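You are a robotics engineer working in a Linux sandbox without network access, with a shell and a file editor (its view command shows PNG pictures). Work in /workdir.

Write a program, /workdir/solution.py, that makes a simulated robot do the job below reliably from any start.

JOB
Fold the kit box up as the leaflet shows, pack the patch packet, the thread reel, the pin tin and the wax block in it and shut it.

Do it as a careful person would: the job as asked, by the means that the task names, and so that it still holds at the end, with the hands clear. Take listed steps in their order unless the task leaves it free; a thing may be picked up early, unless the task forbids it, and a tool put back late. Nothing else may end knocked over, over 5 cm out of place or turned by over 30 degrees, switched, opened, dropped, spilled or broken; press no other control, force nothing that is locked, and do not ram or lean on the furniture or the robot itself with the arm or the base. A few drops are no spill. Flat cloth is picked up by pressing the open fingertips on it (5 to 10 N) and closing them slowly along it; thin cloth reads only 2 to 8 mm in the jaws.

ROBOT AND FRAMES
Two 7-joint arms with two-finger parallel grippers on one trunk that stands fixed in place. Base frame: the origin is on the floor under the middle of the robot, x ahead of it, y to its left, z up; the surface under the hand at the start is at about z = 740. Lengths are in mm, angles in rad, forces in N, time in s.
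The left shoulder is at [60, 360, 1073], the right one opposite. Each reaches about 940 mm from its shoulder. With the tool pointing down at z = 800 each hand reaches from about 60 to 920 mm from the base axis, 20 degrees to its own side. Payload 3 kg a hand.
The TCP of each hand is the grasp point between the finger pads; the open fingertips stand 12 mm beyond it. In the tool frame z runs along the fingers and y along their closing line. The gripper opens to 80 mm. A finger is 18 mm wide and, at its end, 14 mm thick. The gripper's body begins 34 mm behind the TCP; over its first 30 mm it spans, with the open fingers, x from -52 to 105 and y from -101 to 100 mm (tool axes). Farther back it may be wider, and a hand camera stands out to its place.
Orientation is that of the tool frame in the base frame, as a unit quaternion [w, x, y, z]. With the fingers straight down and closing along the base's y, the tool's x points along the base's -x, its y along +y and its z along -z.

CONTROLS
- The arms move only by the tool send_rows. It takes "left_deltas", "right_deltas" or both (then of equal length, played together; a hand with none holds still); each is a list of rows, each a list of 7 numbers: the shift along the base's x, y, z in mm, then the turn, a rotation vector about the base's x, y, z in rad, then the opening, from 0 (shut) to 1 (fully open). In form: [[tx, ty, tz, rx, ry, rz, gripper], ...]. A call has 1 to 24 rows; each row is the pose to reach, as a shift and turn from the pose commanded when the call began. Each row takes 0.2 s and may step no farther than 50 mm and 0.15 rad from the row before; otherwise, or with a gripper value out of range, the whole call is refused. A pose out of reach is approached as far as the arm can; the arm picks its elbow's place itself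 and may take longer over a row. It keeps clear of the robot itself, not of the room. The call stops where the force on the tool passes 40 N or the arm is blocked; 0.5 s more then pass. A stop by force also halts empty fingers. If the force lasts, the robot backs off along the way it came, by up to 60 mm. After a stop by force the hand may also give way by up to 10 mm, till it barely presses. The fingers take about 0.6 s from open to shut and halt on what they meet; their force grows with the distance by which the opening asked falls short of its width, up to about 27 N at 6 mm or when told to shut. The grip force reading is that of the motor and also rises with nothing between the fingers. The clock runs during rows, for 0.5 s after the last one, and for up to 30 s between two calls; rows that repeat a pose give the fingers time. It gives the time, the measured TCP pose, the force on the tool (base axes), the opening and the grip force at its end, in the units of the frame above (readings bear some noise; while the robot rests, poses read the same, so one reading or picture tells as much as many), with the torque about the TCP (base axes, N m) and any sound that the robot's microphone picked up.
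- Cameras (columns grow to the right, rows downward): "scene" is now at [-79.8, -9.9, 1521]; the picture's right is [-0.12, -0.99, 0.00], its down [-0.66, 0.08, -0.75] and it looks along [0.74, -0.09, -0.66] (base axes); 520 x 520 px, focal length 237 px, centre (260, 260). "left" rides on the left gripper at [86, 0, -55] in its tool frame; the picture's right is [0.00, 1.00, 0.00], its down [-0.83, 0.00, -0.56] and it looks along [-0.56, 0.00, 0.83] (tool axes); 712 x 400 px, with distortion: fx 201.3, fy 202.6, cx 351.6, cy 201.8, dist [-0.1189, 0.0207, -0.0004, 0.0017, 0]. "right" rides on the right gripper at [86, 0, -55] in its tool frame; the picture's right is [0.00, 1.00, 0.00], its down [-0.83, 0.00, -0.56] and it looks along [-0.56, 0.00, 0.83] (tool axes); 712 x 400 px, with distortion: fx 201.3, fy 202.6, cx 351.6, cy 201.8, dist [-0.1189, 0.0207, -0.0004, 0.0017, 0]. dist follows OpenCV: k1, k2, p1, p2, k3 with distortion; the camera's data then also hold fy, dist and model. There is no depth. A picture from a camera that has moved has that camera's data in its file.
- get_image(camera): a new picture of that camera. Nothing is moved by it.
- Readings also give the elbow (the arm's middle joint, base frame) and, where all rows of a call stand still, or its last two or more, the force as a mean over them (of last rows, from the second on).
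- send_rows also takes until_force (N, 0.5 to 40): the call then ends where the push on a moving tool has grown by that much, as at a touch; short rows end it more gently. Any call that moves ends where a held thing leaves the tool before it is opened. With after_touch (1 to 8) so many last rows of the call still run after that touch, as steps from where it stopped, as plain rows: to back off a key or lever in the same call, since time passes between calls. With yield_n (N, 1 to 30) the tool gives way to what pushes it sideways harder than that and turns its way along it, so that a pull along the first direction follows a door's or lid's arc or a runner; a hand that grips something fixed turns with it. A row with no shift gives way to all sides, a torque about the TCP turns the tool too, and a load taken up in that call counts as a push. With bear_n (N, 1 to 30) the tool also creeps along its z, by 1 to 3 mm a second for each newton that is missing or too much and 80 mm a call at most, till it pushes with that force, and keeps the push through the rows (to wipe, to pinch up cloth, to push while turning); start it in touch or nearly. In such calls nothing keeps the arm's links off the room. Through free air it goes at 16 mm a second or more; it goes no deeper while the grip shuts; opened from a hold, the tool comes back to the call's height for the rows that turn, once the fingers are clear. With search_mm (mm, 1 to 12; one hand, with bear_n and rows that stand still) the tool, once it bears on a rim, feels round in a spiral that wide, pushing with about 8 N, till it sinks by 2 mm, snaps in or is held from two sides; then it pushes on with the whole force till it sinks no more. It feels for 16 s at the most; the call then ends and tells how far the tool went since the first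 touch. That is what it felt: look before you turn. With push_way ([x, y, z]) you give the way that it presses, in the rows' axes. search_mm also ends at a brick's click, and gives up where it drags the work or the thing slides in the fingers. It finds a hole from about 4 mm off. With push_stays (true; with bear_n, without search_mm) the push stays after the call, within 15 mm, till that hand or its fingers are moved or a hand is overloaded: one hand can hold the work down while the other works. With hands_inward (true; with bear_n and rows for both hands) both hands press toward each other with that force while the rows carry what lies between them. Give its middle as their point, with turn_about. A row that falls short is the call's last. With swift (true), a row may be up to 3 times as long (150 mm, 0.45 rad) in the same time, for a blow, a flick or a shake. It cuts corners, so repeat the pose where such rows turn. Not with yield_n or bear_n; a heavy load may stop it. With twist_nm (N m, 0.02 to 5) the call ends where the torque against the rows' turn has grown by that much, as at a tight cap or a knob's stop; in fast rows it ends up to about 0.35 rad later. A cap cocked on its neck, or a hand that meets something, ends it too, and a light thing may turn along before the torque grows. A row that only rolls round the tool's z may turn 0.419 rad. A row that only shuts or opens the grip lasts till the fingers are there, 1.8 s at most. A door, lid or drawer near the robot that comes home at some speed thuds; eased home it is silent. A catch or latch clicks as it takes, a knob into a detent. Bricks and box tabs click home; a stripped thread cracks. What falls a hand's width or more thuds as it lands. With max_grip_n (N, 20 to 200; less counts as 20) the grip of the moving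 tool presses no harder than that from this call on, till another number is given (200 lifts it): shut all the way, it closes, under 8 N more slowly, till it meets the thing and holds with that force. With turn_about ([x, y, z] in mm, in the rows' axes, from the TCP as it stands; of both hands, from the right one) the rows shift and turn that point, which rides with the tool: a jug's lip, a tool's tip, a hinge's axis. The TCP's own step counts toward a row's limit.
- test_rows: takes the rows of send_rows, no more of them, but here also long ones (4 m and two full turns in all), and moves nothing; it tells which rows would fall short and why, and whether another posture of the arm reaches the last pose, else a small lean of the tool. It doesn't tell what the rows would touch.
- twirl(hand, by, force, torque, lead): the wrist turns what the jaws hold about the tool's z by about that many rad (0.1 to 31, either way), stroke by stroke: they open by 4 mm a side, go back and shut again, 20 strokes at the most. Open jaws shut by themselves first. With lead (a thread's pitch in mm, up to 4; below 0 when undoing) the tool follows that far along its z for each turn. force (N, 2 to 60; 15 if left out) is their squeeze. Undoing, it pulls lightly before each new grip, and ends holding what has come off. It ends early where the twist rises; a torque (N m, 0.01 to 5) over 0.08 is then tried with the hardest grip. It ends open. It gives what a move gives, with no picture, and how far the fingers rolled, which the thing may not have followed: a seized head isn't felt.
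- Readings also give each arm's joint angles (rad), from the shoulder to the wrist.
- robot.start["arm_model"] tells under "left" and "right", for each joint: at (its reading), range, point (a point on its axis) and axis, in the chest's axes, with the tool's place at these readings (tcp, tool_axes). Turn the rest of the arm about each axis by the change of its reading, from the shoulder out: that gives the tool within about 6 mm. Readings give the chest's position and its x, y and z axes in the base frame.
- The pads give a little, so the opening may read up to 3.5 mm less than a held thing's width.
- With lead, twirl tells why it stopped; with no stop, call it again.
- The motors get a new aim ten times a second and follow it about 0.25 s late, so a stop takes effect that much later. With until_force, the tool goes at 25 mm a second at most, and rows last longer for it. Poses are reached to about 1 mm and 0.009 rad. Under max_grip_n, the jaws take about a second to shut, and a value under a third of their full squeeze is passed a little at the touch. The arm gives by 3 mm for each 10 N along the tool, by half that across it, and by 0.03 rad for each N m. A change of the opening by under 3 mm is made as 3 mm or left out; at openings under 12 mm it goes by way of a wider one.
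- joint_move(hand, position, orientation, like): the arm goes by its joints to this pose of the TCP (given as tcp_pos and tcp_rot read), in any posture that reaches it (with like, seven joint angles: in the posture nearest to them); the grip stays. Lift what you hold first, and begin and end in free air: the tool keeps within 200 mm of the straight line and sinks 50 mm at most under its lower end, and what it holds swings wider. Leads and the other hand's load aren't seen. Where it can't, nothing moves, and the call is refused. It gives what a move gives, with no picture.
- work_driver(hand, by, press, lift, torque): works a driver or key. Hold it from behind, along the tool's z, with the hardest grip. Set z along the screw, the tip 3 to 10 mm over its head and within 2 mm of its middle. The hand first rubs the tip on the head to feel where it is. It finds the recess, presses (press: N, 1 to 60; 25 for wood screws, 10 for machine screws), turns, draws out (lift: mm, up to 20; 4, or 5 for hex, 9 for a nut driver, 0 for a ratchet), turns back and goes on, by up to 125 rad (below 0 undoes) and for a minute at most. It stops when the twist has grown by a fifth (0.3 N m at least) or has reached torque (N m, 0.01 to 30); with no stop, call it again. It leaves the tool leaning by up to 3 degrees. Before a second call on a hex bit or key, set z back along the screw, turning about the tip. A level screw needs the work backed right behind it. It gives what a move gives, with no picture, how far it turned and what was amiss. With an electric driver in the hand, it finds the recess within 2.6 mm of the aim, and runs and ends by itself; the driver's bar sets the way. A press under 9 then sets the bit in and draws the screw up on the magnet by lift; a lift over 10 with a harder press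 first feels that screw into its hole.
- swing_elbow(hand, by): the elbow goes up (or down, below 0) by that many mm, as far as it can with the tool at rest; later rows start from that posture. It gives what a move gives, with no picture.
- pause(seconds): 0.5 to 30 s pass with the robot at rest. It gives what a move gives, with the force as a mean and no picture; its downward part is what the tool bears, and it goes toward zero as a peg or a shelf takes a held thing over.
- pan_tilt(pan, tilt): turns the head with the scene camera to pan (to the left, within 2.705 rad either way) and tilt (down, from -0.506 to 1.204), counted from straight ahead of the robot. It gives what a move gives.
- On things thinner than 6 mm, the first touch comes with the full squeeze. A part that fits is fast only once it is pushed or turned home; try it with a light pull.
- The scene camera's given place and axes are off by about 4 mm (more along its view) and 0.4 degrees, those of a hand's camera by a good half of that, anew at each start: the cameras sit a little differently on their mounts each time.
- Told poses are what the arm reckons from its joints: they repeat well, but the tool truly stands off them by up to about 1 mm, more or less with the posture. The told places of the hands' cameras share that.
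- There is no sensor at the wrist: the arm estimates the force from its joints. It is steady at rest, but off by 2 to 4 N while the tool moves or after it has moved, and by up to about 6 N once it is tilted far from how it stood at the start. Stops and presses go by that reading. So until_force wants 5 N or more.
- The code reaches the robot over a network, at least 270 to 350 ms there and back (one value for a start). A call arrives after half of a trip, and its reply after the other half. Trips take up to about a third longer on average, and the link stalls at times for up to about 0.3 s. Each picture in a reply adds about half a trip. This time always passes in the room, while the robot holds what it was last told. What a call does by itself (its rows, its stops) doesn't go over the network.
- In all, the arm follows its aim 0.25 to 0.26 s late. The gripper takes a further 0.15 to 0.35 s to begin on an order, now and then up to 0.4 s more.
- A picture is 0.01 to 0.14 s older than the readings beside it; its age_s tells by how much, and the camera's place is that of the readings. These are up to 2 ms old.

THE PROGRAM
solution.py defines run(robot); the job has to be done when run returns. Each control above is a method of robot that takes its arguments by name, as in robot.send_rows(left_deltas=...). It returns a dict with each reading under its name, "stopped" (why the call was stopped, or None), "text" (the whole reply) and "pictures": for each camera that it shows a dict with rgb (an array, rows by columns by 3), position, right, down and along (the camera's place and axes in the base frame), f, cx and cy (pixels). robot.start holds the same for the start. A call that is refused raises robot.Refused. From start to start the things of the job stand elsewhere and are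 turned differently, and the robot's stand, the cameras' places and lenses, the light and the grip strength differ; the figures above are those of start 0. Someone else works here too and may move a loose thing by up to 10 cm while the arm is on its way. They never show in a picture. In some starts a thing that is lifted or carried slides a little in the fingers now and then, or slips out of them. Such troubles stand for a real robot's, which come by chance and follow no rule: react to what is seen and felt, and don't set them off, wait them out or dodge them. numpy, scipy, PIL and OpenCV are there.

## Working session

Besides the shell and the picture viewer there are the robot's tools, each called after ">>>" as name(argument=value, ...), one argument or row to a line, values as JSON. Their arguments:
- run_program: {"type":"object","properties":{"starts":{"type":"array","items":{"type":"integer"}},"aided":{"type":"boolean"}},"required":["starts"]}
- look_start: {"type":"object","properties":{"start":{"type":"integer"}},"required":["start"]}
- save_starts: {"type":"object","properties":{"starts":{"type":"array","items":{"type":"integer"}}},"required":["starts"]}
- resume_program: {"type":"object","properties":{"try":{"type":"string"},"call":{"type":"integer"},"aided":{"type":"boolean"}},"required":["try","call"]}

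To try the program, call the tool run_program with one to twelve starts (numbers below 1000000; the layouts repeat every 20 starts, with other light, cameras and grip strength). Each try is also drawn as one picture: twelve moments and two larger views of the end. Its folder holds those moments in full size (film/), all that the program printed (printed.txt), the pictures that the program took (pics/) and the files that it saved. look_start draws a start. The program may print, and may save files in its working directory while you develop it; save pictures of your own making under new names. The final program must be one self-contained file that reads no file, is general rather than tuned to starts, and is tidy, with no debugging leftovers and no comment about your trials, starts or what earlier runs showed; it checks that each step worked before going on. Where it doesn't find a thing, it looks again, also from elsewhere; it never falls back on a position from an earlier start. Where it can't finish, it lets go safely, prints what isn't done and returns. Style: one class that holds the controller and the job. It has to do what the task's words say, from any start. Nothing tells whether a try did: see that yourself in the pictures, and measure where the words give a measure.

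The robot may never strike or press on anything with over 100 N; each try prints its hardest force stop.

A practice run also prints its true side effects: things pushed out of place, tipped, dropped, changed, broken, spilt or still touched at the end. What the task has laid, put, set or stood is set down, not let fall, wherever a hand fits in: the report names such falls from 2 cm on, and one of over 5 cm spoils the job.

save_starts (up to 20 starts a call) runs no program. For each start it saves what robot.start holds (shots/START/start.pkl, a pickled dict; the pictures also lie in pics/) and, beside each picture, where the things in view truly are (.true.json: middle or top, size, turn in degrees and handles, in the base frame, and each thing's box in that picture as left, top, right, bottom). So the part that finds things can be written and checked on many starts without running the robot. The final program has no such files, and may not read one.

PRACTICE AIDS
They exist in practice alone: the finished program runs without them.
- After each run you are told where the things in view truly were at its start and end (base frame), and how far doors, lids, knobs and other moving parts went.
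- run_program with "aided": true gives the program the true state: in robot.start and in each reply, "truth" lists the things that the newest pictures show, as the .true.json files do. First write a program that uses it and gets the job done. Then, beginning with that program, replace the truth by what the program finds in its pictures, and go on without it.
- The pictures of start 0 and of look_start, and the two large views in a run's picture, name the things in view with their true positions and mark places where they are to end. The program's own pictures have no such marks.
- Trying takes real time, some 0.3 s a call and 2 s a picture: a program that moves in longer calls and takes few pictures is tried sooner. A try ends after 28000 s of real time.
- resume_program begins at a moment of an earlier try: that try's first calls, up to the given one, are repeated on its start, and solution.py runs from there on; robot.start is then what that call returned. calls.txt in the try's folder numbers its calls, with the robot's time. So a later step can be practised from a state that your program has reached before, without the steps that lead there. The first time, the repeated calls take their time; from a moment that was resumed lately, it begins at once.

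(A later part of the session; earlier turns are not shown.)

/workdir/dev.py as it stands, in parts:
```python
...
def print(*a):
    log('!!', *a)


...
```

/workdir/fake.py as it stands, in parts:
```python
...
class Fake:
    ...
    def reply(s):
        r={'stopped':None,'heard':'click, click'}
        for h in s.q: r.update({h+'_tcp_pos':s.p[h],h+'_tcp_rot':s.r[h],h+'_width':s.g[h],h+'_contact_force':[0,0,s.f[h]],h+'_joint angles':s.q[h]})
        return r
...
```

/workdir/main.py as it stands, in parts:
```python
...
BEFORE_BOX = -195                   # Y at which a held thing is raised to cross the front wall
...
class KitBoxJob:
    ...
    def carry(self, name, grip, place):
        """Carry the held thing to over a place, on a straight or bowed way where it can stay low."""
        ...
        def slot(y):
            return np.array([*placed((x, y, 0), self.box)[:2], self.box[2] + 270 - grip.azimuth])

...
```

```bash
cd /workdir && sed -n 790,1130p main.py
```

```text
        if sure:
            self.things[name], self.lie[name] = place, lie
        return bool(sure)

    def room(self, points):
        """How far the bare table goes on round all these points."""
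        return sample(self.bare, (points[None, :, :2] - BENCH[::2]) / 5).min()

    def on_table(self, place):
        return self.room(place[None]) > 10 or np.hypot(*(place - self.box)[:2]) < 220

    def in_box(self, place):
        return bool(np.all(np.abs(local((*place[:2], 0), self.box)[:2]) < (80, 70)))

    def ground(self, place):
        return 2 * MID if self.in_box(place) else 0

    def survey(self, names):
        """Find the leaflet, the room on the table and these things with the left hand's camera."""
        self.rest(R)
        views, missing = [], list(names)
        for name in names:
            self.things.pop(name, None)
        for place in ((470, 170, 180), (640, 170, 180), (560, -20, 160), (560, 330, 200), (560, 120, 90)):
            self.rise(L, 160)
            self.fly(L, [self.at(L, 0, 0, 290, 0, place=place)])
            views.append(self.view(L))
            if len(views) >= 2:
                if self.leaflet is None:
                    self.find_leaflet(views)
                self.map_table(views)
                missing = [name for name in missing if not self.find_thing(views, name, BENCH)]
                if not missing:
                    return
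        self.upset.update(missing)
        raise RuntimeError(f'the {missing[0]} is not seen')

    def map_table(self, views):
        """Note where the table is bare and where cloth lies on it."""
        bare, cloth = (np.max([cv2.medianBlur(self.top_view(view, colour, BENCH, height, 5), 5) for view in views], 0)
                       for colour, height in (('bare', 0), ('cloth', 30)))
        bare = cv2.morphologyEx((bare > 0).astype(np.uint8), cv2.MORPH_CLOSE, np.ones((15, 15), np.uint8))
        self.bare = 5 * cv2.distanceTransform(np.pad(bare[1:-1, 1:-1], 1), cv2.DIST_L2, 3)
        rows, columns = np.nonzero(cv2.morphologyEx((cloth > 0).astype(np.uint8), cv2.MORPH_OPEN,
                                                    np.ones((8, 8), np.uint8))[::2, ::2])
        self.clutter = np.array([(BENCH[0] + 10 * x, BENCH[2] + 10 * y, TABLE + z)
                                 for y, x in zip(rows, columns) for z in (20, 60)]).reshape(-1, 3)

    # ---- Handling the things ----

    def obstacles(self, name, things, leaflet=True):
        """Points on all that the hand must keep off when it handles this thing."""
        solids = self.box_solids() + [placed(self.lie[other].solid, place)
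                                      for other, place in things.items() if other != name]
        points = [edge_points(solid) for solid in solids] + [self.clutter]
        for wedge in self.leaflet_solids() if leaflet else []:
            points += [edge_points(wedge, 8), np.linspace(np.linspace(wedge[0], wedge[3], 25),
                                                          np.linspace(wedge[4], wedge[7], 25), 30).reshape(-1, 3)]
        points = np.vstack(points)
        return points[points[:, 2] > TABLE + MID]

    def clearance(self, pose, points):
        """How near the gripper at this pose comes to the points; 25 counts as far."""
        points = (points[np.linalg.norm(points[:, :2] - pose[:2], axis=1) < 260] - pose[:3]) @ tool_axes(pose)
        gaps = [np.linalg.norm(np.maximum(np.maximum(solid.min(0) - points, points - solid.max(0)), 0), axis=1)
                for solid in hand_solids(pose[6])]
        return np.min(gaps, initial=25)

    def gripping(self, place, grip, height=0, opening=None):
        """The left hand's pose for a grip on a thing at this place and height."""
        pad = height + grip.gap + (TIP[2] - PAD[2]) * cos(grip.lean) + abs(TIP_CORNER[0] * sin(grip.lean))
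        return self.at(L, *grip.shift * way(grip.azimuth), pad, grip.azimuth,
                       grip.width + 2 * grip.play if opening is None else opening,
                       grip.lean * way(grip.azimuth), PAD, place)

    def choose_grip(self, name, upright, things=None, margin=0):
        """The best grip on a thing, or None. An upright one, across its narrow way, fits into the box."""
        things = things or self.things
        place, points, grips = things[name], self.obstacles(name, things), self.lie[name].grips
        gaps = (IN_BOX,) if self.in_box(place) else (2,) if upright else (2, 7)
        best = (-np.inf, None)
        for (azimuth, width, off), lean, play, side, gap in itertools.product(
                grips, (0,) if upright else (0, -15, 15, -28, 28, -38, -46), (9, 4), (0, 1), gaps):
            grip = Grip(azimuth, width, lean, play, side * off * int(np.sign(lean)), gap)
            pose = self.gripping(place, grip, self.ground(place))
            if ((side and not grip.shift) or (upright and width > grips[0][1])
                    or not self.reaches(L, pose, (WRIST_FAR + 10 if upright else WRIST_FARTHEST) - margin)):
                continue
            merit = (play - abs(lean) / 4 - 3 * side - width / 10 - 2 * gap - max(0, self.stretch(L, pose) - WRIST_FAR)
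                     - abs(pose[3] - self.wrist_middle(L, pose)) / 40)
            if merit + 25 > best[0]:
                room = self.clearance(pose, points)
                if room > 2 + margin and merit + room > best[0]:
                    best = (merit + room, grip)
        return best[1]

    def pick(self, name, upright):
        """Take a thing with the left hand and lift it a little; returns the grip and the seat in it."""
        for _ in range(4):
            before, lie = self.things[name], self.lie[name]
            grip = self.choose_grip(name, upright)
            if grip is None:
                raise RuntimeError(f'the hand finds no room at the {name}')
            self.rise(L, 130)
            over = self.gripping(before, grip, 90)
            self.fly(L, [self.changed(over, rise=max(0, self.aim[L][2] - over[2]) / 2), over])
            if not self.find_thing([self.view(L)], name, around(before, 190)):
                self.survey([name])
            place = self.things[name]
            period = self.lie[name].symmetry
            place[2] = before[2] + (place[2] - before[2] + period / 2) % period - period / 2
            if np.abs(place - before).max() > 12 or self.lie[name] is not lie:
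                continue
            self.fly(L, [self.gripping(place, grip, 40 if self.in_box(place) else 33)], 25)
            near, share = self.fit_thing(self.view(L), lie, place)
            if share > 0.4 and np.abs(near - place)[:2].max() < 5:
                break
        else:
            raise RuntimeError(f'the {name} does not lie still')
        self.move({L: [self.gripping(place, grip, self.ground(place))]}, 5, until_force=10)
        if self.reply['stopped']:
            raise RuntimeError(f'the fingers meet something at the {name}')
        self.gripped[L] = name
        self.upset.add(name)
        self.set_jaws(L, 0, max_grip_n=20)
        self.check_grip(grip)
        seat = self.seat(self.view(L), name, grip)[0] if upright else None
        self.move({L: [self.gripping(place, grip, CARRY, 0)]}, 5)
        self.check_grip(grip)
        return grip, seat

    def check_grip(self, grip):
        if not -6 < self.reply['left_width'] - grip.width < 4:
            raise RuntimeError(f'the {self.gripped[L]} is not in the fingers')

    def lower(self, place, grip, floor=0):
        """Lower the held thing till it stands; returns how far above the floor that is."""
        self.check_grip(grip)
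        self.move({L: [self.gripping(place, grip, floor, 0)]}, 4, until_force=8)
        self.check_grip(grip)
        return self.aim[L][2] - self.gripping(place, grip, floor)[2]

    def release(self, place, grip):
        self.things[self.gripped[L]] = np.array(place, float)
        self.upset.remove(self.gripped[L])
        self.set_jaws(L, grip.width + 6)
        self.gripped[L] = None
        self.move({L: [self.changed(self.aim[L], rise=55)]}, 12)

    def carry(self, name, grip, place):
        """Carry the held thing to over a place, on a straight or bowed way where it can stay low."""
        start, points = self.things[name], self.obstacles(name, self.things, leaflet=False)
        everything = self.obstacles(name, self.things)
        radius = max(np.hypot(*self.lie[name].solid[:, :2].T).max(), grip.width / 2 + 26) + 20
        shift, shares = place[:2] - start[:2], np.linspace(0, 1, 21)[:, None]
        across = way(np.degrees(np.arctan2(shift[0], -shift[1]))) * sin(180 * shares)
        routes = []
        for bow in (0, -50, 50, -100, 100, -150, 150):
            poses = np.linspace(self.gripping(start, grip, 0, 0), self.gripping(place, grip, 0, 0), len(shares))
            poses[:, :2] += bow * across
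            near = np.linalg.norm(points[:, None, :2] - (start[:2] + shares * shift + bow * across), axis=2) < radius
            heights = maximum_filter1d(np.max(near * (points[:, 2:] - TABLE), axis=0), 3) + CARRY
            poses[:, 2] += heights
            if not bow or all(self.reaches(L, pose) and self.clearance(pose, everything) > 12 for pose in poses[2:-2]):
                routes.append((heights.mean() + abs(bow) / 25, poses))
        self.move({L: list(min(routes, key=lambda route: route[0])[1])}, 25, 5)
        self.check_grip(grip)

    def in_the_way(self, points, margin=14):
        """Whether any of these points lies where the box or the fingers at work on it will go."""
        blank = (-138, 138, -191, 328)
        zones = [(between(self.box, FRONT_STATION, share), blank) for share in np.linspace(0, 1, 14)]
        zones += [(self.box, (0, 185, -65, 65)), (FRONT_STATION, (-195, 195, -150, 65)),
                  (FRONT_STATION, (-5, 40, -285, 0)), (BACK_STATION, (-130, 130, -130, 390))]
        for place, (x0, x1, y0, y1) in zones:
            x, y, _ = local(points, place).T
            if np.any((x > x0 - margin) & (x < x1 + margin) & (y > y0 - margin) & (y < y1 + margin)):
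                return True
        return False

    def parking(self, name, grip):
        """A place near by for the thing, out of the way and easy to take it from."""
        start, points = self.things[name], self.obstacles(name, self.things)
        rim = edge_points(self.lie[name].solid, 15)
        spots = [(x, y) for x in range(380, 781, 20) for y in range(0, 481, 20)]
        spots.sort(key=lambda spot: np.hypot(*(spot - start[:2])))
        free = [other for other in self.unpacked() if other != name and self.choose_grip(other, False, self.but(name))]
        for room, others in ((30, free), (12, free), (12, [])):
            for spot in spots:
                for yaw in start[2] + np.array([0, 30, -30, 60, -60, 90, -90]):
                    place = np.array([*spot, yaw])
                    outline = placed(rim, place)
                    pose, things = self.gripping(place, grip), {**self.things, name: place}
                    if (self.room(outline) > room and not self.in_the_way(outline, 24)
                            and np.linalg.norm(points[:, None, :2] - outline[::3, :2], axis=2).min() > room + 10
                            and self.reaches(L, pose) and self.clearance(pose, points) > room / 2
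                            and self.choose_grip(name, True, things, 6)
                            and all(self.choose_grip(other, False, things) for other in others)):
                        return place
        raise RuntimeError(f'there is no room to put the {name} aside')

    def but(self, name):
        return {other: place for other, place in self.things.items() if other != name}

    def unpacked(self):
        return [name for name in THINGS if name not in self.things or not self.in_box(self.things[name])]

    def put_aside(self, name):
        """Move a thing to a better place; first its neighbour, if that keeps the hand from it."""
        for other in self.unpacked():
            if (other != name and not self.choose_grip(name, False)
                    and self.choose_grip(name, False, self.but(other)) and self.choose_grip(other, False)):
                self.put_aside(other)
        grip, _ = self.pick(name, upright=False)
        place = self.parking(name, grip)
        self.carry(name, grip, place)
        self.lower(place, grip)
        self.release(place, grip)

    def clear_table(self):
        """Put aside what lies in the way of the folding."""
        for _ in range(4):
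            self.survey(THINGS)
            names = [name for name, place in self.things.items()
                     if self.in_the_way(placed(edge_points(self.lie[name].solid), place))]
            if not names:
                return
            for name in names:
                self.put_aside(name)
        raise RuntimeError(f'the {names[0]} stays in the way')

    def stow(self, name, grip, seat):
        """Carry the held thing over the front wall and set it down in its slot."""
        x, y, last_y = SLOTS[name]

        def slot(y):
            return np.array([*placed((x, y, 0), self.box)[:2], self.box[2] + 270 - grip.azimuth])

        def over(y, height=OVER_WALL):
            return self.gripping(slot(y), grip, height, 0)

        def take_back(y, trouble):
            back = [] if y == BEFORE_BOX else [over(y, OVER_WALL + 50), over(BEFORE_BOX, OVER_WALL + 50)]
            self.move({L: back + [self.gripping(self.things[name], grip, OVER_WALL, 0)]}, 25, 5)
            raise RuntimeError(f'the {name} {trouble}')

        self.carry(name, grip, slot(BEFORE_BOX))
        for halt in (BEFORE_BOX, min(y, 0)):
            self.fly(L, [over(halt)], 25)
            self.check_grip(grip)
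            view = self.view(L)
            now, level = self.seat(view, name, grip)
            slid = now - seat
            if not level or abs(slid) > 15:
                take_back(halt, 'has slid in the fingers')
        held = placed(self.lie[name].solid, slot(halt - slid), OVER_WALL)
        try:
            self.find_box_in({**view, 'seen': view['seen'] & (1 - self.outline(view, [held], grow=12))})
        except RuntimeError:
            take_back(halt, 'is not seen over the box')
        y += slid
        self.fly(L, [over(y)], 25)
        floor = max(2 * MID, IN_BOX - grip.gap)
        height = self.lower(slot(y), grip, floor)
        for _ in range(2):
            if height > 9:      # it stands on a wall or on its neighbour
                y += -5 * np.sign(y - slid) if height > 32 else -3
                self.move({L: [self.changed(self.aim[L], rise=6), over(y, floor + height + 6)]}, 4)
                height = self.lower(slot(y), grip, floor)
        if height > 32:
            take_back(y, 'does not go in')
        self.move({L: [over(last_y + slid, floor + height + 0.5)]}, 4, until_force=8)
        self.release(slot(last_y), grip)

    def pack(self, name):
        """Put a thing into its slot; one that lies in the box is moved only if it is off its slot and can be had."""
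        self.rest(R)
        self.rise(L, 160)
        self.fly(L, [self.at(L, 0, -120, 290, 0)])
        self.look(L)
        self.survey([other for other in THINGS if other == name or other in self.unpacked()])
        place, grip = self.things[name], self.choose_grip(name, True, margin=2)
        off = np.abs(local((*place[:2], 0), self.box)[:2] - SLOTS[name][::2]).max()
        if self.in_box(place) and (off < 12 or not grip):
            return
        if not grip:
            self.put_aside(name)
        self.stow(name, *self.pick(name, upright=True))
        self.travel(L, self.at(L, 0, 0, 150, 270, 80))
        if not (self.find_thing([self.look(L)], name, around(self.box, 130)) and self.in_box(self.things[name])):
            raise RuntimeError(f'the {name} is not seen in the box')

    # ---- Ways to fold ----

    def lift_edge(self, hand, panel, spot, azimuth, last=54):
        """Break a flat panel's crease in: bear on its cut edge with a finger's back and swing it up."""
        out, crease, length = EDGES[panel]
        other = OTHER[hand]
        pinning = self.aim[other].copy()
        against = np.array([*(turn([0, 0, self.box[2]])[:2, :2] @ out), 0, 0, 0, 0, 0])
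        corner = (0, -FINGER * out @ way(azimuth - 90), TIP[2])

        def edge(angle, bite, z=0):
            rise = length * sin(angle)
            return self.at(hand, *(out * (crease + length * cos(angle) - bite) + spot), z + rise,
                           azimuth, 0, out * min(12, 1.3 * rise), corner)

        # A first stroke leaves the edge a little up, where the finger gets a surer hold of it.
        swing = [(0, bite) for bite in np.arange(-4.5, 3.1, 1.5)] + [
            (1, 5), (2, 8), (3.5, 10), (6, 12), (9, 12), (13, 12), (18, 12), (24, 12), (30, 12), (36, 11),
            (42, 10), (48, 8), (54, 6), (60, 4)]
        self.travel(hand, edge(0, -12, 90), edge(0, -12, 14))
        self.move({hand: [edge(0, -8, 6)]}, 10)
        self.move({hand: [edge(0, -6, z) for z in (4, 2.5, 1.6, 1, 0.5, 0, -0.5, -1, -1.4)]})
        skim = np.clip(self.measured(hand)[2] - TIP[2] - TABLE, -1, 1) + SKIM
        for top in (30, last):
            self.move({hand: [edge(0, -6, skim)] * 2}, 1.5)
            stroke = [(angle, bite) for angle, bite in swing if angle <= top]
            shares = [max(0, bite - 3) / 2 for _, bite in stroke]
            self.move({hand: [edge(angle, bite - share, skim) for (angle, bite), share in zip(stroke, shares)],
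                       other: [pinning + against * share for share in shares]}, turn_step=8.4)
            self.move({hand: [edge(top, 0), edge(top, -5), edge(0, -10, length * sin(top))], other: [pinning]}, 12)
        self.travel(hand, self.at(hand, *(out * (crease + length + 25) + spot), 130, azimuth))
        self.check(hand, panel, (0, 60), (LIFTED, 60))

    def push_over(self, hand, panel, spot, azimuth, top, seconds=0, lean=(0, 0), face=FINGER):
        """Fold a raised panel far past upright, since it springs back by nearly half."""
        out, crease, length = EDGES[panel]
        radius = length - 8.5

        def finger(distance, z, share=0):
            return self.at(hand, *(out * (crease + distance + face) + spot), z, azimuth, 0, np.multiply(lean, share))

        def pushing(angle, off=0):
            share = np.clip(angle / 60 - 1, 0, 1)
            if angle <= 90:
                return finger(length * cos(angle) + MID * sin(angle) + off,
                              max(5, MID + length * sin(angle) - 9.5), share)
            return finger(radius * cos(angle) + MID * sin(angle), MID + radius * sin(angle) - MID * cos(angle), share)

        first = np.clip(self.fold[panel] - 14, 15, 75)
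```

```bash
cd /workdir && sed -n 1130,1492p main.py
```

```text
        first = np.clip(self.fold[panel] - 14, 15, 75)
        self.travel(hand, self.changed(pushing(first, 12), 90), self.changed(pushing(first, 12), rise=9))
        slow = 12 if top > 150 else 3
        self.move({hand: [pushing(first, 7)] + [pushing(angle) for angle in np.arange(top - 18, first, -7)[::-1]]
                   + [pushing(angle) for angle in np.linspace(top - 16, top, slow)]}, 8)
        if seconds:
            self.robot.pause(seconds=seconds)
        self.move({hand: [pushing(angle) for angle in np.arange(top, 90, -10)]
                   + [finger(25, radius), finger(45, radius), finger(45, 90)]}, 14)
        self.travel(hand, finger(45, 130))

    def slide_box(self, hand, x, y, azimuth, station, play):
        """Slide the box to a station by an upright panel that the hand has pinched."""
        start, first = self.box, self.aim[hand][3]
        poses = []
        for share in np.linspace(0, 1, 12):
            place = between(start, station, share)
            poses.append(self.at(hand, x, y, 23, azimuth, place=place))
            poses[-1][3] = first + place[2] - start[2]
        self.move({hand: poses}, 15, 4)
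        self.box = np.array(station, float)
        self.set_jaws(hand, play)
        self.gripped[hand] = None
        self.rise(hand, 130)
        self.look(hand)
        if np.abs(self.box - station)[:2].max() > 30 or abs(wrap(self.box[2] - station[2])) > 8:
            raise RuntimeError('the box has not come along')

    def swing_ear(self, side, end, top):
        """Fold a side's ear at the front (-1) or back (1) end with the flank of the left fingers."""
        s = SIGN[side]
        flip = 90 - 90 * s + 90 * (end + 1)

        def flank(angle, z=17, off=0):
            along, outward = np.array([-s * sin(angle), end * cos(angle)]), np.array([s * cos(angle), end * sin(angle)])
            held = np.clip(angle, -25, 140)
            half = 9 * cos(angle - held) + FINGER * abs(sin(angle - held))
            pose = self.at(L, *((s * 88, end * EAR_Y) + 44 * along + (MID + half + off) * outward), z,
                           flip + s * end * 60)
            pose[3] += s * end * (held - 60)
            return pose

        first = np.clip(self.fold[f'{side} {"front" if end < 0 else "back"} ear'], -45, 60)
        self.travel(L, flank(first, HOVER, 20))
        self.move({L: [flank(first, off=20)]}, 25)
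        self.move({L: [flank(first, off=6)] + [flank(angle) for angle in np.arange(top, first, -7)[::-1]]}, 7)
        self.move({L: [flank(angle) for angle in np.linspace(top, 78, 11)]
                   + [flank(78, off=10), flank(78, 85, 10)]}, 25)

    def nudge_side(self, side):
        """Push a side back upright; folding its ear has drawn it out."""
        s = SIGN[side]

        def beside(gap, z):
            return self.at(L, s * (88 + FINGER + gap), -50, z, 90 - 180 * s)

        self.fly(L, [beside(25, 85), beside(25, 36), beside(10, 36)], 25)
        self.move({L: [beside(-2.5, 36)] * 2}, 2)
        self.move({L: [beside(15, 36), beside(15, HOVER)]}, 25)

    def lock_tabs(self, x):
        """Bring the inner wall's tabs over their slots with the left jaws and press them home with the palm."""
        def astride(y, z, opening):
            return self.at(L, x, y, z, 0, opening)

        def press(opening, *depths):
            self.set_jaws(L, opening)
            for depth in depths:
                z = self.measured(L)[2] - TIP[2] - TABLE - depth
                self.move({L: [astride(-EAR_Y - depth / 4, z, opening)] * 2}, 2, until_force=40)
            self.move({L: [astride(-EAR_Y, 13, opening)]}, 4)

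        self.move({L: [astride(y, 13, opening) for y, opening in np.linspace((-71, 28), (-EAR_Y, 13), 5)]})
        # Shut jaws draw the tabs in but hold the wall fast; eased to about its thickness, they only guide it.
        for play in (-0.7, -0.1, -1.6, -1, -2.4, -0.4, -3.2, -1.3, -2, -2.8):
            if self.clicks < 2:
                self.set_jaws(L, 0, max_grip_n=200)
                press(FRONT_THICKNESS + play, 12, 14, 15.5)
                press(14, 10, 14)
        self.set_jaws(L, 40)
        self.travel(L, astride(-60, 150, 80))
        if not self.clicks:
            raise RuntimeError('the tabs have not clicked in')

    def lid_pose(self, wall, lid, bite=1, distance=38):
        """The right hand behind the lid at these two angles, its tip so far from the lid's crease."""
        crease, length = (FLOOR_Y, MID) + WALL * way(wall), LID + MID
        lean = np.clip(172 - wall - lid, -3, 45)
        if wall + lid + lean < 90:
            y, z = crease + (length - bite) * way(wall + lid) - (length - distance) * way(90 - lean)
        else:
            y, z = crease + distance * way(wall + lid) + (MID - bite) * way(wall + lid - 90)
        return self.at(R, 0, y, z, 90, 0, (0, lean), TIP_CORNER)

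    def press_front(self):
        """Hold the tray down by its front wall, with the left hand leaning out of the lid's way."""
        self.travel(R, self.at(R, 0, 400, 200, 90, 0, (0, 20)))
        self.travel(L, self.at(L, 0, -40 - self.fold['lid'], 200, 270, 80))
        self.look(L)
        self.pin(L, 0, -81, 270, 0, (0, -43), z=55, force=14)

    def lid_path(self):
        """The right hand's poses from behind the leaning lid to where it holds the back wall upright."""
        walls = np.arange(90, np.clip(self.fold['back wall'] - 15, 15, 70) - 1, -5)[::-1]
        if self.fold['lid']:
            return [self.lid_pose(wall, self.fold['lid']) for wall in walls]
        return [self.lid_pose(wall, 0, 0, 130 - 2 * max(0, wall - 70)) for wall in walls]

    def stand_lid(self):
        self.travel(R, self.at(R, 0, 330, 170, 90, 0, (0, 30)), self.at(R, 0, 330, 60, 90, 0, (0, 45), TIP_CORNER))
        self.move({R: self.lid_path()}, 20)
        self.move({R: [self.lid_pose(90, self.fold['lid'] + 2)]}, 10)

    # ---- The steps ----

    def turn_box(self):
        """Raise the right side and slide the box by it to where both arms reach it."""
        right_works = (self.box[2] % 360 > 172 and self.reaches(L, self.at(L, -20, -105, 3, 180))
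                       and self.reaches(R, self.at(R, 165, 55, 0, 90)))
        hand, end = (R, 1) if right_works else (L, -1)
        if self.fold['right side'] < LIFTED:
            self.set_up(hand, (165, 45 * end, 90 * end), -25, -45 * end, 180)
            self.lift_edge(hand, 'right side', (0, 45 * end), 90 * end)
        self.set_up(hand, (165, 55 * end, 90 * end), -20, -105 * end, 180, 80)
        self.push_over(hand, 'right side', (0, 55 * end), 90 * end, 100)
        self.check(hand, 'right side', (0, 90), (30, 90))

        def astride(share, z=22):
            return self.at(hand, SIDE_X + 16 * share, 55 * end, z, 90 * end, 80 * share)

        self.fly(hand, [astride(1, 90), astride(1)], 25)
        self.gripped[hand] = 'right side'
        self.move({hand: [astride(share) for share in (*np.linspace(1, 0.18, 14), 0)]})
        if not 0.5 < self.set_jaws(hand, 0) < 6:
            raise RuntimeError('the right side is not in the fingers')
        self.rest(OTHER[hand])
        self.slide_box(hand, SIDE_X, 55 * end, 90 * end, FRONT_STATION, 80)
        self.rest(hand)

    def fold_side(self, side):
        panel, s = side + ' side', SIGN[side]
        if self.fold[panel] < LIFTED:
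            self.set_up(L, (165 * s, -45, 270), -25 * s, 45, 0)
            self.lift_edge(L, panel, (0, -45), 270)
        self.set_up(L, (145 * s, -55, 270), 0, 105, 0, 80)
        again = self.fold[panel] > 70
        self.push_over(L, panel, (0, -55), 270, 170 if again else 164, 25 if again else 15, (0, -6))
        self.fold.update({side + ' front ear': -36, side + ' back ear': -36})
        self.check(L, panel, (0, 120), (88, 104))

    def fold_ear(self, side, end):
        panel = f'{side} {"front" if end < 0 else "back"} ear'
        if end < 0:
            self.set_up(L, (60 * SIGN[side], -90, 270), 0, 165, 0, 80)
        else:
            self.set_up(L, (60 * SIGN[side], 40, 270), 0, 305, 90, 80, (0, 8))
        self.swing_ear(side, end, (162 if end < 0 else 165) + (6 if self.fold[panel] > 60 else 0))
        if end < 0:
            self.nudge_side(side)
        self.travel(L, self.at(L, 40 * SIGN[side], -40 if end < 0 else 90, 130, 270))
        self.fold[side + ' side'] = 90
        self.check(L, panel, (-50, 120), (78, 100))

    def fold_front(self):
        """Raise the front wall and roll its top and inner wall over the ears till the tabs click in."""
        x = 18
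        self.set_up(L, (x, -220, 0), -55, 95, 180, 80)
        if self.fold['inner wall'] < LIFTED:
            self.lift_edge(L, 'inner wall', (x, 0), 0, last=60)

        def rolling(wall, roll):
            total = wall + roll
            top = (-FLOOR_Y, MID) + WALL * way(180 - wall) + 6.7 * way(180 - wall - 0.55 * roll)
            reach = 48.2 if total <= 90 else 38.2 if total <= 180 else np.interp(total, (180, 240), (24.2, 41))
            y, z = top + reach * way(180 - total) + MID * way(270 - total)
            y, z = y - (FINGER if total <= 180 else 0), max(5, z - 10) if total <= 90 else z
            opening = 42 if total < 180 else y + 86.1
            return self.at(L, x, y - opening / 2, z, 0, opening)

        def astride(y, z, opening):
            return self.at(L, x, y, z, 0, opening)

        def righting(wall, opening, lean, rise=0):
            y, z = (-FLOOR_Y, MID + rise) + 40 * way(180 - wall) + 4.5 * way(270 - wall)
            return self.at(L, x, y, z, 0, opening, (0, -lean), (0, opening / 2, TIP[2]))

        stages = [(0, 10), (0, 30), (10, 45), (40, 50), (65, 52), (85, 55), (91, 70), (91, 89), (90, 110),
                  (90, 130), (90, 150)]
        if self.fold['front wall'] < 30:
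            self.travel(L, astride(-235, 90, 42), astride(-235, 14, 42))
            self.move({L: [astride(-230, 5, 42), rolling(*stages[0])]}, 4)
        else:
            # A wall that has sprung back is stood up with the outer finger first.
            stages = stages[8:]
            self.travel(L, righting(25, 80, 28, 90), righting(25, 80, 28))
            self.move({L: [righting(wall, 80, 28) for wall in range(30, 94, 7)]
                       + [righting(93, opening, 28) for opening in (70, 60, 50, 42, 42)]}, 5)
            self.move({L: [rolling(*stages[0])]}, 3, 3)
        self.fold.update({'front wall': 52, 'wall top': 25, 'inner wall': 77})
        for a, b in zip(stages, stages[1:]):
            self.move({L: [rolling(*angles) for angles in np.linspace(a, b, 5)[1:]]}, 5)
        self.rise(R)
        self.lock_tabs(x)
        self.fold.update({'wall top': 87, 'inner wall': 93, 'left front ear': 90, 'right front ear': 90})
        self.check(L, 'front wall', (0, 110), (82, 98))

    def draw_box_on(self):
        """Slide the box by its front wall to where both arms reach its lid."""
        self.rest(R)
        self.travel(L, self.at(L, 0, -EAR_Y, 130, 0, 40))
        self.look(L)
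        self.fly(L, [self.at(L, 0, -EAR_Y, z, 0, 40) for z in (80, 22)], 20)
        self.gripped[L] = 'front wall'
        if not 5 < self.set_jaws(L, 0) < 14:
            raise RuntimeError('the front wall is not in the fingers')
        self.slide_box(L, 0, -EAR_Y, 0, BACK_STATION, 40)

    def fold_wing(self, side):
        panel, s = side + ' lid wing', SIGN[side]
        if self.fold[panel] < LIFTED:
            self.set_up(L, (151 * s, 200, 270), -30 * s, 288, 90 + 90 * s, 0, (-12 if s > 0 else 4, 0))
            self.lift_edge(L, panel, (0, 200), 270)
        self.set_up(L, (140 * s, 202, 270), 0, 308, 90, 80, (0, 10))
        self.push_over(L, panel, (0, 202), 270, 172, 12 if self.fold[panel] > 70 else 0, (0, -10))
        self.check(L, panel, (0, 130), (88, 115))

    def fold_flap(self):
        """Crease the flap to short of square, so that it will spring against the inner wall and hold."""
        spot, pin = (-30, 355, 180), (20, 165, 270, 0, (0, -15))
        if self.fold['lid flap'] < LIFTED:
            self.set_up(R, spot, *pin)
            self.lift_edge(R, 'lid flap', (-30, 0), 180)
        self.set_up(R, spot, *pin)
        top = 142 + (2 * (72 - self.fold['lid flap']) if self.fold['lid flap'] > 55 else 0)
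        self.push_over(R, 'lid flap', (0, 0), 90, top, 0, (0, 10), face=9)
        self.stand_by(L, self.aim[L])
        self.travel(R, self.at(R, 40, 250, 130, 180, 80))
        self.check(R, 'lid flap', (0, 110), (60, 100))

    def fold_back_wall(self):
        """Raise the lid by its left wing, then stand the back wall upright; it stays leaning back."""
        def on_wing(angle, opening=0, off=0):
            y, z = (FLOOR_Y, MID) + 140 * way(angle) + 21 * way(angle + 90) + off * way(angle + 52)
            return self.at(R, -LID_X, y, z, 90, opening, (0, 38 - angle))

        self.rise(L)
        self.press_front()
        if self.fold['back wall'] < 15:
            self.fly(R, [on_wing(0, 30, 110), on_wing(0, 30, 40)])
            self.move({R: [on_wing(0, 30)]}, 10)
            self.gripped[R] = 'left lid wing'
            if not 0.5 < self.set_jaws(R, 0) < 6:
                raise RuntimeError('the wing is not in the fingers')
            self.move({R: [on_wing(angle) for angle in np.linspace(3, 60, 16)]}, 12)
            self.move({R: [on_wing(angle) for angle in np.linspace(55, 28, 6)]}, 20)
            self.set_jaws(R, 30)
            self.gripped[R] = None
            self.move({R: [on_wing(28, 30, 90)]}, 20)
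            self.fold['back wall'] = 27
        self.stand_lid()
        self.robot.pause(seconds=10)
        self.move({R: self.lid_path()[::-1] + [self.at(R, 0, 330, 60, 90, 0, (0, 45), TIP_CORNER)]}, 20)
        self.travel(R, self.at(R, 0, 400, 200, 90, 0, (0, 20)))
        self.travel(L, self.at(L, -110, 40, 170, 270))
        self.check(L, 'back wall', (0, 90), (30, 90))

    def shut(self):
        """Swing the lid down, tuck its flap in behind the inner wall and press it home."""
        def tucking(y, z):
            return self.at(L, 0, y, max(z, 66), 270, 0, (0, -28), TIP_CORNER)

        def on_flap(lid, flap, off=0):
            crease = (FLOOR_Y, MID + WALL) + LID * way(90 + lid)
            return tucking(*(crease + 29 * way(90 + lid + flap) + (MID + off) * way(lid + flap)))

        self.press_front()
        self.stand_lid()
        lids = np.linspace(self.fold['lid'] + 5, 56, 11)
        self.fold.update({'back wall': 52, 'lid': 42})      # how it springs back if it is let go
        self.move({R: [self.lid_pose(90, lid) for lid in lids]}, 4)
        self.pins[L] = False
        self.move({L: [self.at(L, 0, y, 62, 270, 0, (0, -43)) for y in (-84, -135)] + [on_flap(56, 50, 25)]}, 6)
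        self.move({L: [on_flap(56, flap) for flap in range(50, 116, 5)]}, 4)
        angles = np.linspace((56, 115), (79, 108), 18)
        self.move({L: [on_flap(lid, flap) for lid, flap in angles],
                   R: [self.lid_pose(90, lid, 1.5) for lid, _ in angles]}, 8)
        if np.linalg.norm(self.force(L)) > 14:
            raise RuntimeError('the flap is caught on the front wall')
        self.move({R: [self.lid_pose(90, 80, 2.5)]})
        self.move({L: [tucking(-80, 70), tucking(-110, 77), tucking(-140, 110)]}, 5)
        self.move({R: [self.lid_pose(90, lid, bite) for lid, bite in ((85, 3), (90, 3), (92, 5))]}, 1.5)
        self.robot.pause(seconds=10)
        self.move({R: [self.lid_pose(90, 92, bite) for bite in (-3, -20)]}, 2)
        self.rest(R)
        self.robot.pause(seconds=5)
        self.travel(L, self.at(L, 0, -90, 200, 270, 80))
        view = self.view(L)
        if sum(self.find_thing([view], name, around(self.box, 130)) for name in THINGS) > 1:
            raise RuntimeError('the lid has sprung open')
        self.fold.update({'back wall': 89, 'lid flap': 87})
        self.travel(L, self.at(L, -20, -30, 150, 180, 80), self.at(L, -20, -30, 100, 180, 80))
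        self.check(L, 'lid', (0, 96), (85, 100))

    # ---- The job ----

    def let_go(self):
        """Set down or release what the hands hold, and lift them clear."""
        for hand in (L, R):
            if self.gripped[hand] in THINGS and self.set_jaws(hand, 0) > 10:
                self.move({hand: [self.changed(self.aim[hand], 2)]}, 4, until_force=8)
            if self.gripped[hand] or 4 < self.reply[hand + '_width'] < 45:
                self.set_jaws(hand, min(80, self.reply[hand + '_width'] + (8 if self.gripped[hand] in THINGS else 30)))
                self.gripped[hand] = None
            self.move({hand: [self.changed(self.aim[hand], rise=20)]}, 4, until_force=25)
            self.pins[hand] = False
            self.rise(hand, 130)

    def attempt(self, step, *arguments, tries=5):
        """Do a step; where it goes wrong, let go and begin it anew. Tells whether it got done."""
        troubles = (RuntimeError, ValueError, cv2.error, self.robot.Refused)
        for _ in range(tries):
            try:
                self.unwind()
                step(*arguments)
                return True
            except troubles as trouble:
                print(f'{step.__name__} {" ".join(map(str, arguments))}: {trouble}')
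                try:
                    self.let_go()
                except troubles as trouble:
                    print(f'letting go: {trouble}')
        return False

    def steps(self):
        return [
            ('find the box', self.find_box),
            ('set up the right camera', self.calibrate, R),
            ('set up the left camera', self.calibrate, L),
            ('clear the table', self.clear_table),
            ('turn the box', self.turn_box),
            *((f'fold the {side} side', self.fold_side, side) for side in (L, R)),
            *((f'fold the {side} front ear', self.fold_ear, side, -1) for side in (L, R)),
            ('fold the front wall', self.fold_front),
            ('clear the way on', self.clear_table),
            ('draw the box on', self.draw_box_on),
            *((f'fold the {side} back ear', self.fold_ear, side, 1) for side in (R, L)),
            *((f'fold the {side} wing', self.fold_wing, side) for side in (L, R)),
            ('fold the flap', self.fold_flap),
            ('fold the back wall', self.fold_back_wall),
            *((f'pack the {name}', self.pack, name) for name in THINGS),
            ('shut the lid', self.shut)]

    def run(self):
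        steps = self.steps()
        while steps and self.attempt(*steps[0][1:]):
            steps.pop(0)
        for hand in (R, L):
            self.attempt(self.rest, hand, tries=2)
        print('Not done: ' + ', '.join(step[0] for step in steps) if steps else 'The box is packed and shut.')


def run(robot):
    KitBoxJob(robot).run()
```

```bash
cd /workdir && cat G; ls runs | tail -30; cat > wd.py <<'E'
import glob,re,sys
for f in sorted(glob.glob('runs/0[5-7]*/printed.txt')):
    name=None; ws=[]; seats=[]
    def out():
        if name and ws and (max(ws)-min(ws)>1.2 or (seats and max(seats)-min(seats)>5)): print(f.split('/')[1],name,ws,seats)
    for l in open(f):
        m=re.match(r'#\d+ t=\d+ (.*)',l)
        if m:
            out(); ws=[];seats=[]
            name=m[1] if m[1].startswith('pack') else None
        elif name:
            m=re.match(r'p\d+ seat (\S+) (\S+)',l)
            if m: seats.append(float(m[1]))
            m=re.match(r'[\d.]+ (\w+):\d+ l\[.*? w([\d.]+) g(\d+)',l)
            if m:
                if m[1] in('pick','carry','stow') and int(m[3])>10: ws.append(float(m[2]))
                elif m[1] in ('release','let_go'):
                    out(); ws=[];seats=[]
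    out()
E
python3 wd.py | cut -c1-200
```

```text
#!/bin/bash
# G [run] : log ; G run from to : moves between patterns
d=$(ls -d /workdir/runs/${1}* | tail -1)
if [ -z "$2" ]; then cut -c1-200 $d/log.txt | sed 's/<<module>:1//; s/ (the readings are from after the stop)//; s/; the commanded pose is now the measured one//' | awk '{printf "%s%s", (/^#|^!!|Trace|File|Error/ ? "\n" : " ; "), $0}'; echo
else sed -n "/$2/,/${3:-zzzz}/p" $d/moves.txt | sed 's/<<module>:1//; s/ (the readings are from after the stop)//; s/; the commanded pose is now the measured one//; s/\[ /[/g; s/ \]/]/g' | python3 -c "
import sys,re
last={}; lb=None
for l in sys.stdin:
    l=l.rstrip()
    if ' | ' in l or l.endswith('|'):
        a,b=l.rsplit('|',1); m=re.match(r' *(\[.*?\])(.*)',b); box,rest=(m[1],m[2]) if m else ('',b); o=[]
        if box!=lb: o.append(box); lb=box
        for k,v in re.findall(r'([A-Z]+)(-?\d+)',rest):
            if k not in last or abs(last[k]-int(v))>1: o.append(k+v); last[k]=int(v)
        a=re.sub(r'(?<=\d)\.\d(?=[ \]])','',a) if '${R:-}' else a
        a=re.sub(r'<\w+:\d+','',a)
        l=a+'| '+' '.join(o)
    print(l[:220])
"; fi
067_start9
068_start40
068_start41
068_start42
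068_start43
068_start44
068_start45
068_start46
068_start47
068_start48
068_start49
069_start42
070_start42
071_start20
071_start24
071_start42
071_start8
072_start24
072_start42
073_start24
074_start50
074_start51
074_start52
074_start53
074_start54
074_start55
074_start56
074_start57
074_start58
074_start59
```

```bash
cd /workdir && sed -i "s#printed.txt#moves.txt#" wd.py && sed -i 's#(\\w+):\\d+ l#(\\w+):\\d+\\S* l#' wd.py && grep -m3 'stow' runs/074_start56/moves.txt | cut -c1-200; python3 wd.py | cut -c1-200
```

```text
1097.8 carry:955<stow:1036 l[-29.9 -195.1 35.6] e[-0.5 -0.1 0.6] F[-1 -1 1] w46.0 g20 | [475 46 -178] FW89 WT89 LFE90 IW90 RFE90 LS90 RS89
1099.1 stow:1038<pack:1077 l[-29.7 -195.2 70 ] e[-0.3 -0.2 0 ] F[-0 -0 1] w46.0 g19 | [475 46 -178] WT89 FW89 LFE90 IW90 RFE90 LS90 RS89
1102.2 stow:1038<pack:1077 l[-31.3 0.3 70 ] e[-0.3 0.3 0 ] F[-0 -1 0] w46.0 g19 | [475 46 -178] LS90 WT89 IW90 LFE90 LBE91 FW89 BW42 RFE90 RS89 RBE91
074_start50 pack wax block [34.7, 34.7, 34.7, 34.7] [1.1, -26.0]
074_start52 pack wax block [34.5, 34.5, 34.5, 33.5, 33.2, 33.2, 33.2, 33.2, 33.2] [0.6, 4.5, 5.1]
074_start56 pack wax block [35.0, 35.0, 35.0, 30.8, 30.8, 30.8, 30.8, 30.8, 30.8, 30.8] [0.1, 10.9, 11.6]
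```

```bash
cd /workdir && sed -i "s#0\[5-7\]#0[4-7]#" wd.py && python3 wd.py | cut -c1-200; ls runs/*/moves.txt | wc -l;  ls runs/06*/moves.txt | head -50 | tr '\n' ' '; grep -h 'seat' runs/06[0-7]*/moves.txt | awk '{print $3,$4}' | sort -n | awk '($1>3||$1<-3)' | tr '\n' ';'
```

```text
074_start50 pack wax block [34.7, 34.7, 34.7, 34.7] [1.1, -26.0]
074_start52 pack wax block [34.5, 34.5, 34.5, 33.5, 33.2, 33.2, 33.2, 33.2, 33.2] [0.6, 4.5, 5.1]
074_start56 pack wax block [35.0, 35.0, 35.0, 30.8, 30.8, 30.8, 30.8, 30.8, 30.8, 30.8] [0.1, 10.9, 11.6]
83
runs/060_start17/moves.txt runs/061_start17/moves.txt runs/063_start10/moves.txt runs/063_start11/moves.txt runs/063_start12/moves.txt runs/063_start13/moves.txt runs/063_start14/moves.txt runs/063_start15/moves.txt runs/063_start16/moves.txt runs/063_start18/moves.txt runs/063_start19/moves.txt runs/063_start2/moves.txt runs/063_start7/moves.txt runs/063_start8/moves.txt runs/064_start20/moves.txt runs/064_start21/moves.txt runs/064_start23/moves.txt runs/064_start24/moves.txt runs/064_start25/moves.txt runs/064_start26/moves.txt runs/064_start27/moves.txt runs/064_start29/moves.txt runs/064_start36/moves.txt runs/064_start37/moves.txt runs/064_start39/moves.txt runs/064_start8/moves.txt runs/066_start10/moves.txt runs/067_start10/moves.txt runs/067_start11/moves.txt runs/067_start15/moves.txt runs/067_start18/moves.txt runs/067_start20/moves.txt runs/067_start23/moves.txt runs/067_start24/moves.txt runs/067_start37/moves.txt runs/067_start6/moves.txt runs/067_start9/moves.txt runs/069_start42/moves.txt -4.7 0.45;-4.6 0.39;-4.6 0.86;-4.4 0.63;-4.3 0.47;-4.2 0.42;-3.9 0.38;-3.9 0.96;-3.7 0.38;-3.6 0.39;-3.5 0.41;-3.4 1.00;-3.3 0.46;-3.2 0.39;-3.1 0.39;3.1 1.00;3.1 1.00;3.2 0.39;3.2 0.54;3.2 0.95;3.2 1.00;3.2 1.00;3.3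 0.85;3.3 1.00;3.3 1.00;3.3 1.00;3.3 1.00;3.4 0.90;3.4 1.00;3.5 0.44;3.5 0.95;3.5 0.95;3.5 1.00;3.5 1.00;3.5 1.00;3.6 1.00;3.8 1.00;4.0 0.95;4.1 1.00;4.2 0.92;4.2 1.00;5.0 1.00;5.1 1.00;5.4 1.00;11.1 0.42;11.3 0.42;
```

```bash
cd /workdir && python3 pv.py 074_start56 118,119,120 2 1.0; ls runs/074_start56; cat runs/074_start56/printed.txt | head
```

```text
calls.txt
film
film.png
log.txt
moves.txt
pics
pics.pkl
printed.txt
sends.pkl
solution.py
states.pkl
```

View /workdir/v/a.png

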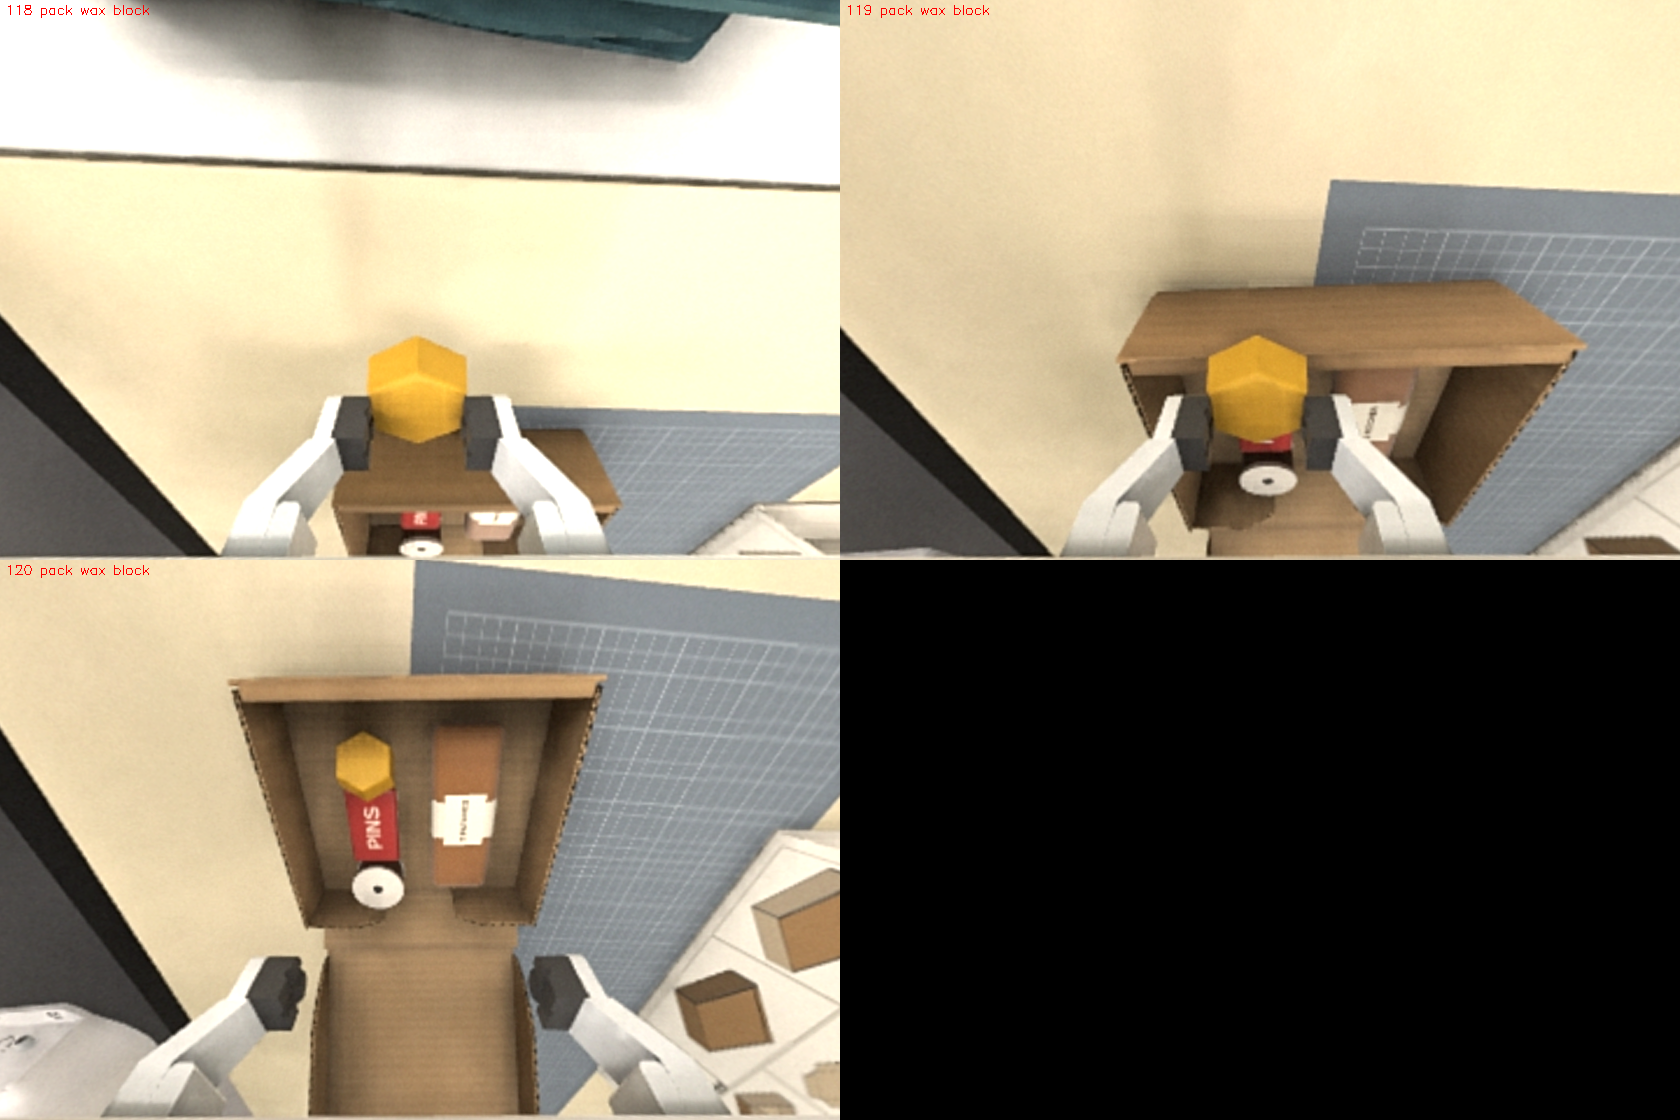

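```bash
cd /workdir && python3 - <<'E'
s=open('main.py').read()
s=s.replace("""        self.carry(name, grip, slot(BEFORE_BOX))
        for halt""","""        width = self.reply['left_width']
        self.carry(name, grip, slot(BEFORE_BOX))
        for halt""")
s=s.replace("if not level or abs(slid) > 15:","if not level or abs(slid) > 15 or self.reply['left_width'] < width - 2.5:")
open('main.py','w').write(s)
E
diff main.py old/main_v12.py; awk 'length>120' main.py; python3 -m pyflakes main.py 2>&1 | head -3; python3 -c "import ast;ast.parse(open('main.py').read())"; cp main.py solution.py; cp main.py old/main_v13.py; grep -n 'open(\|pickle\|truth' solution.py
```

```text
1036d1035
<         width = self.reply['left_width']
1044c1043
<             if not level or abs(slid) > 15 or self.reply['left_width'] < width - 2.5:
---
>             if not level or abs(slid) > 15:
python3.13: No module named pyflakes
```

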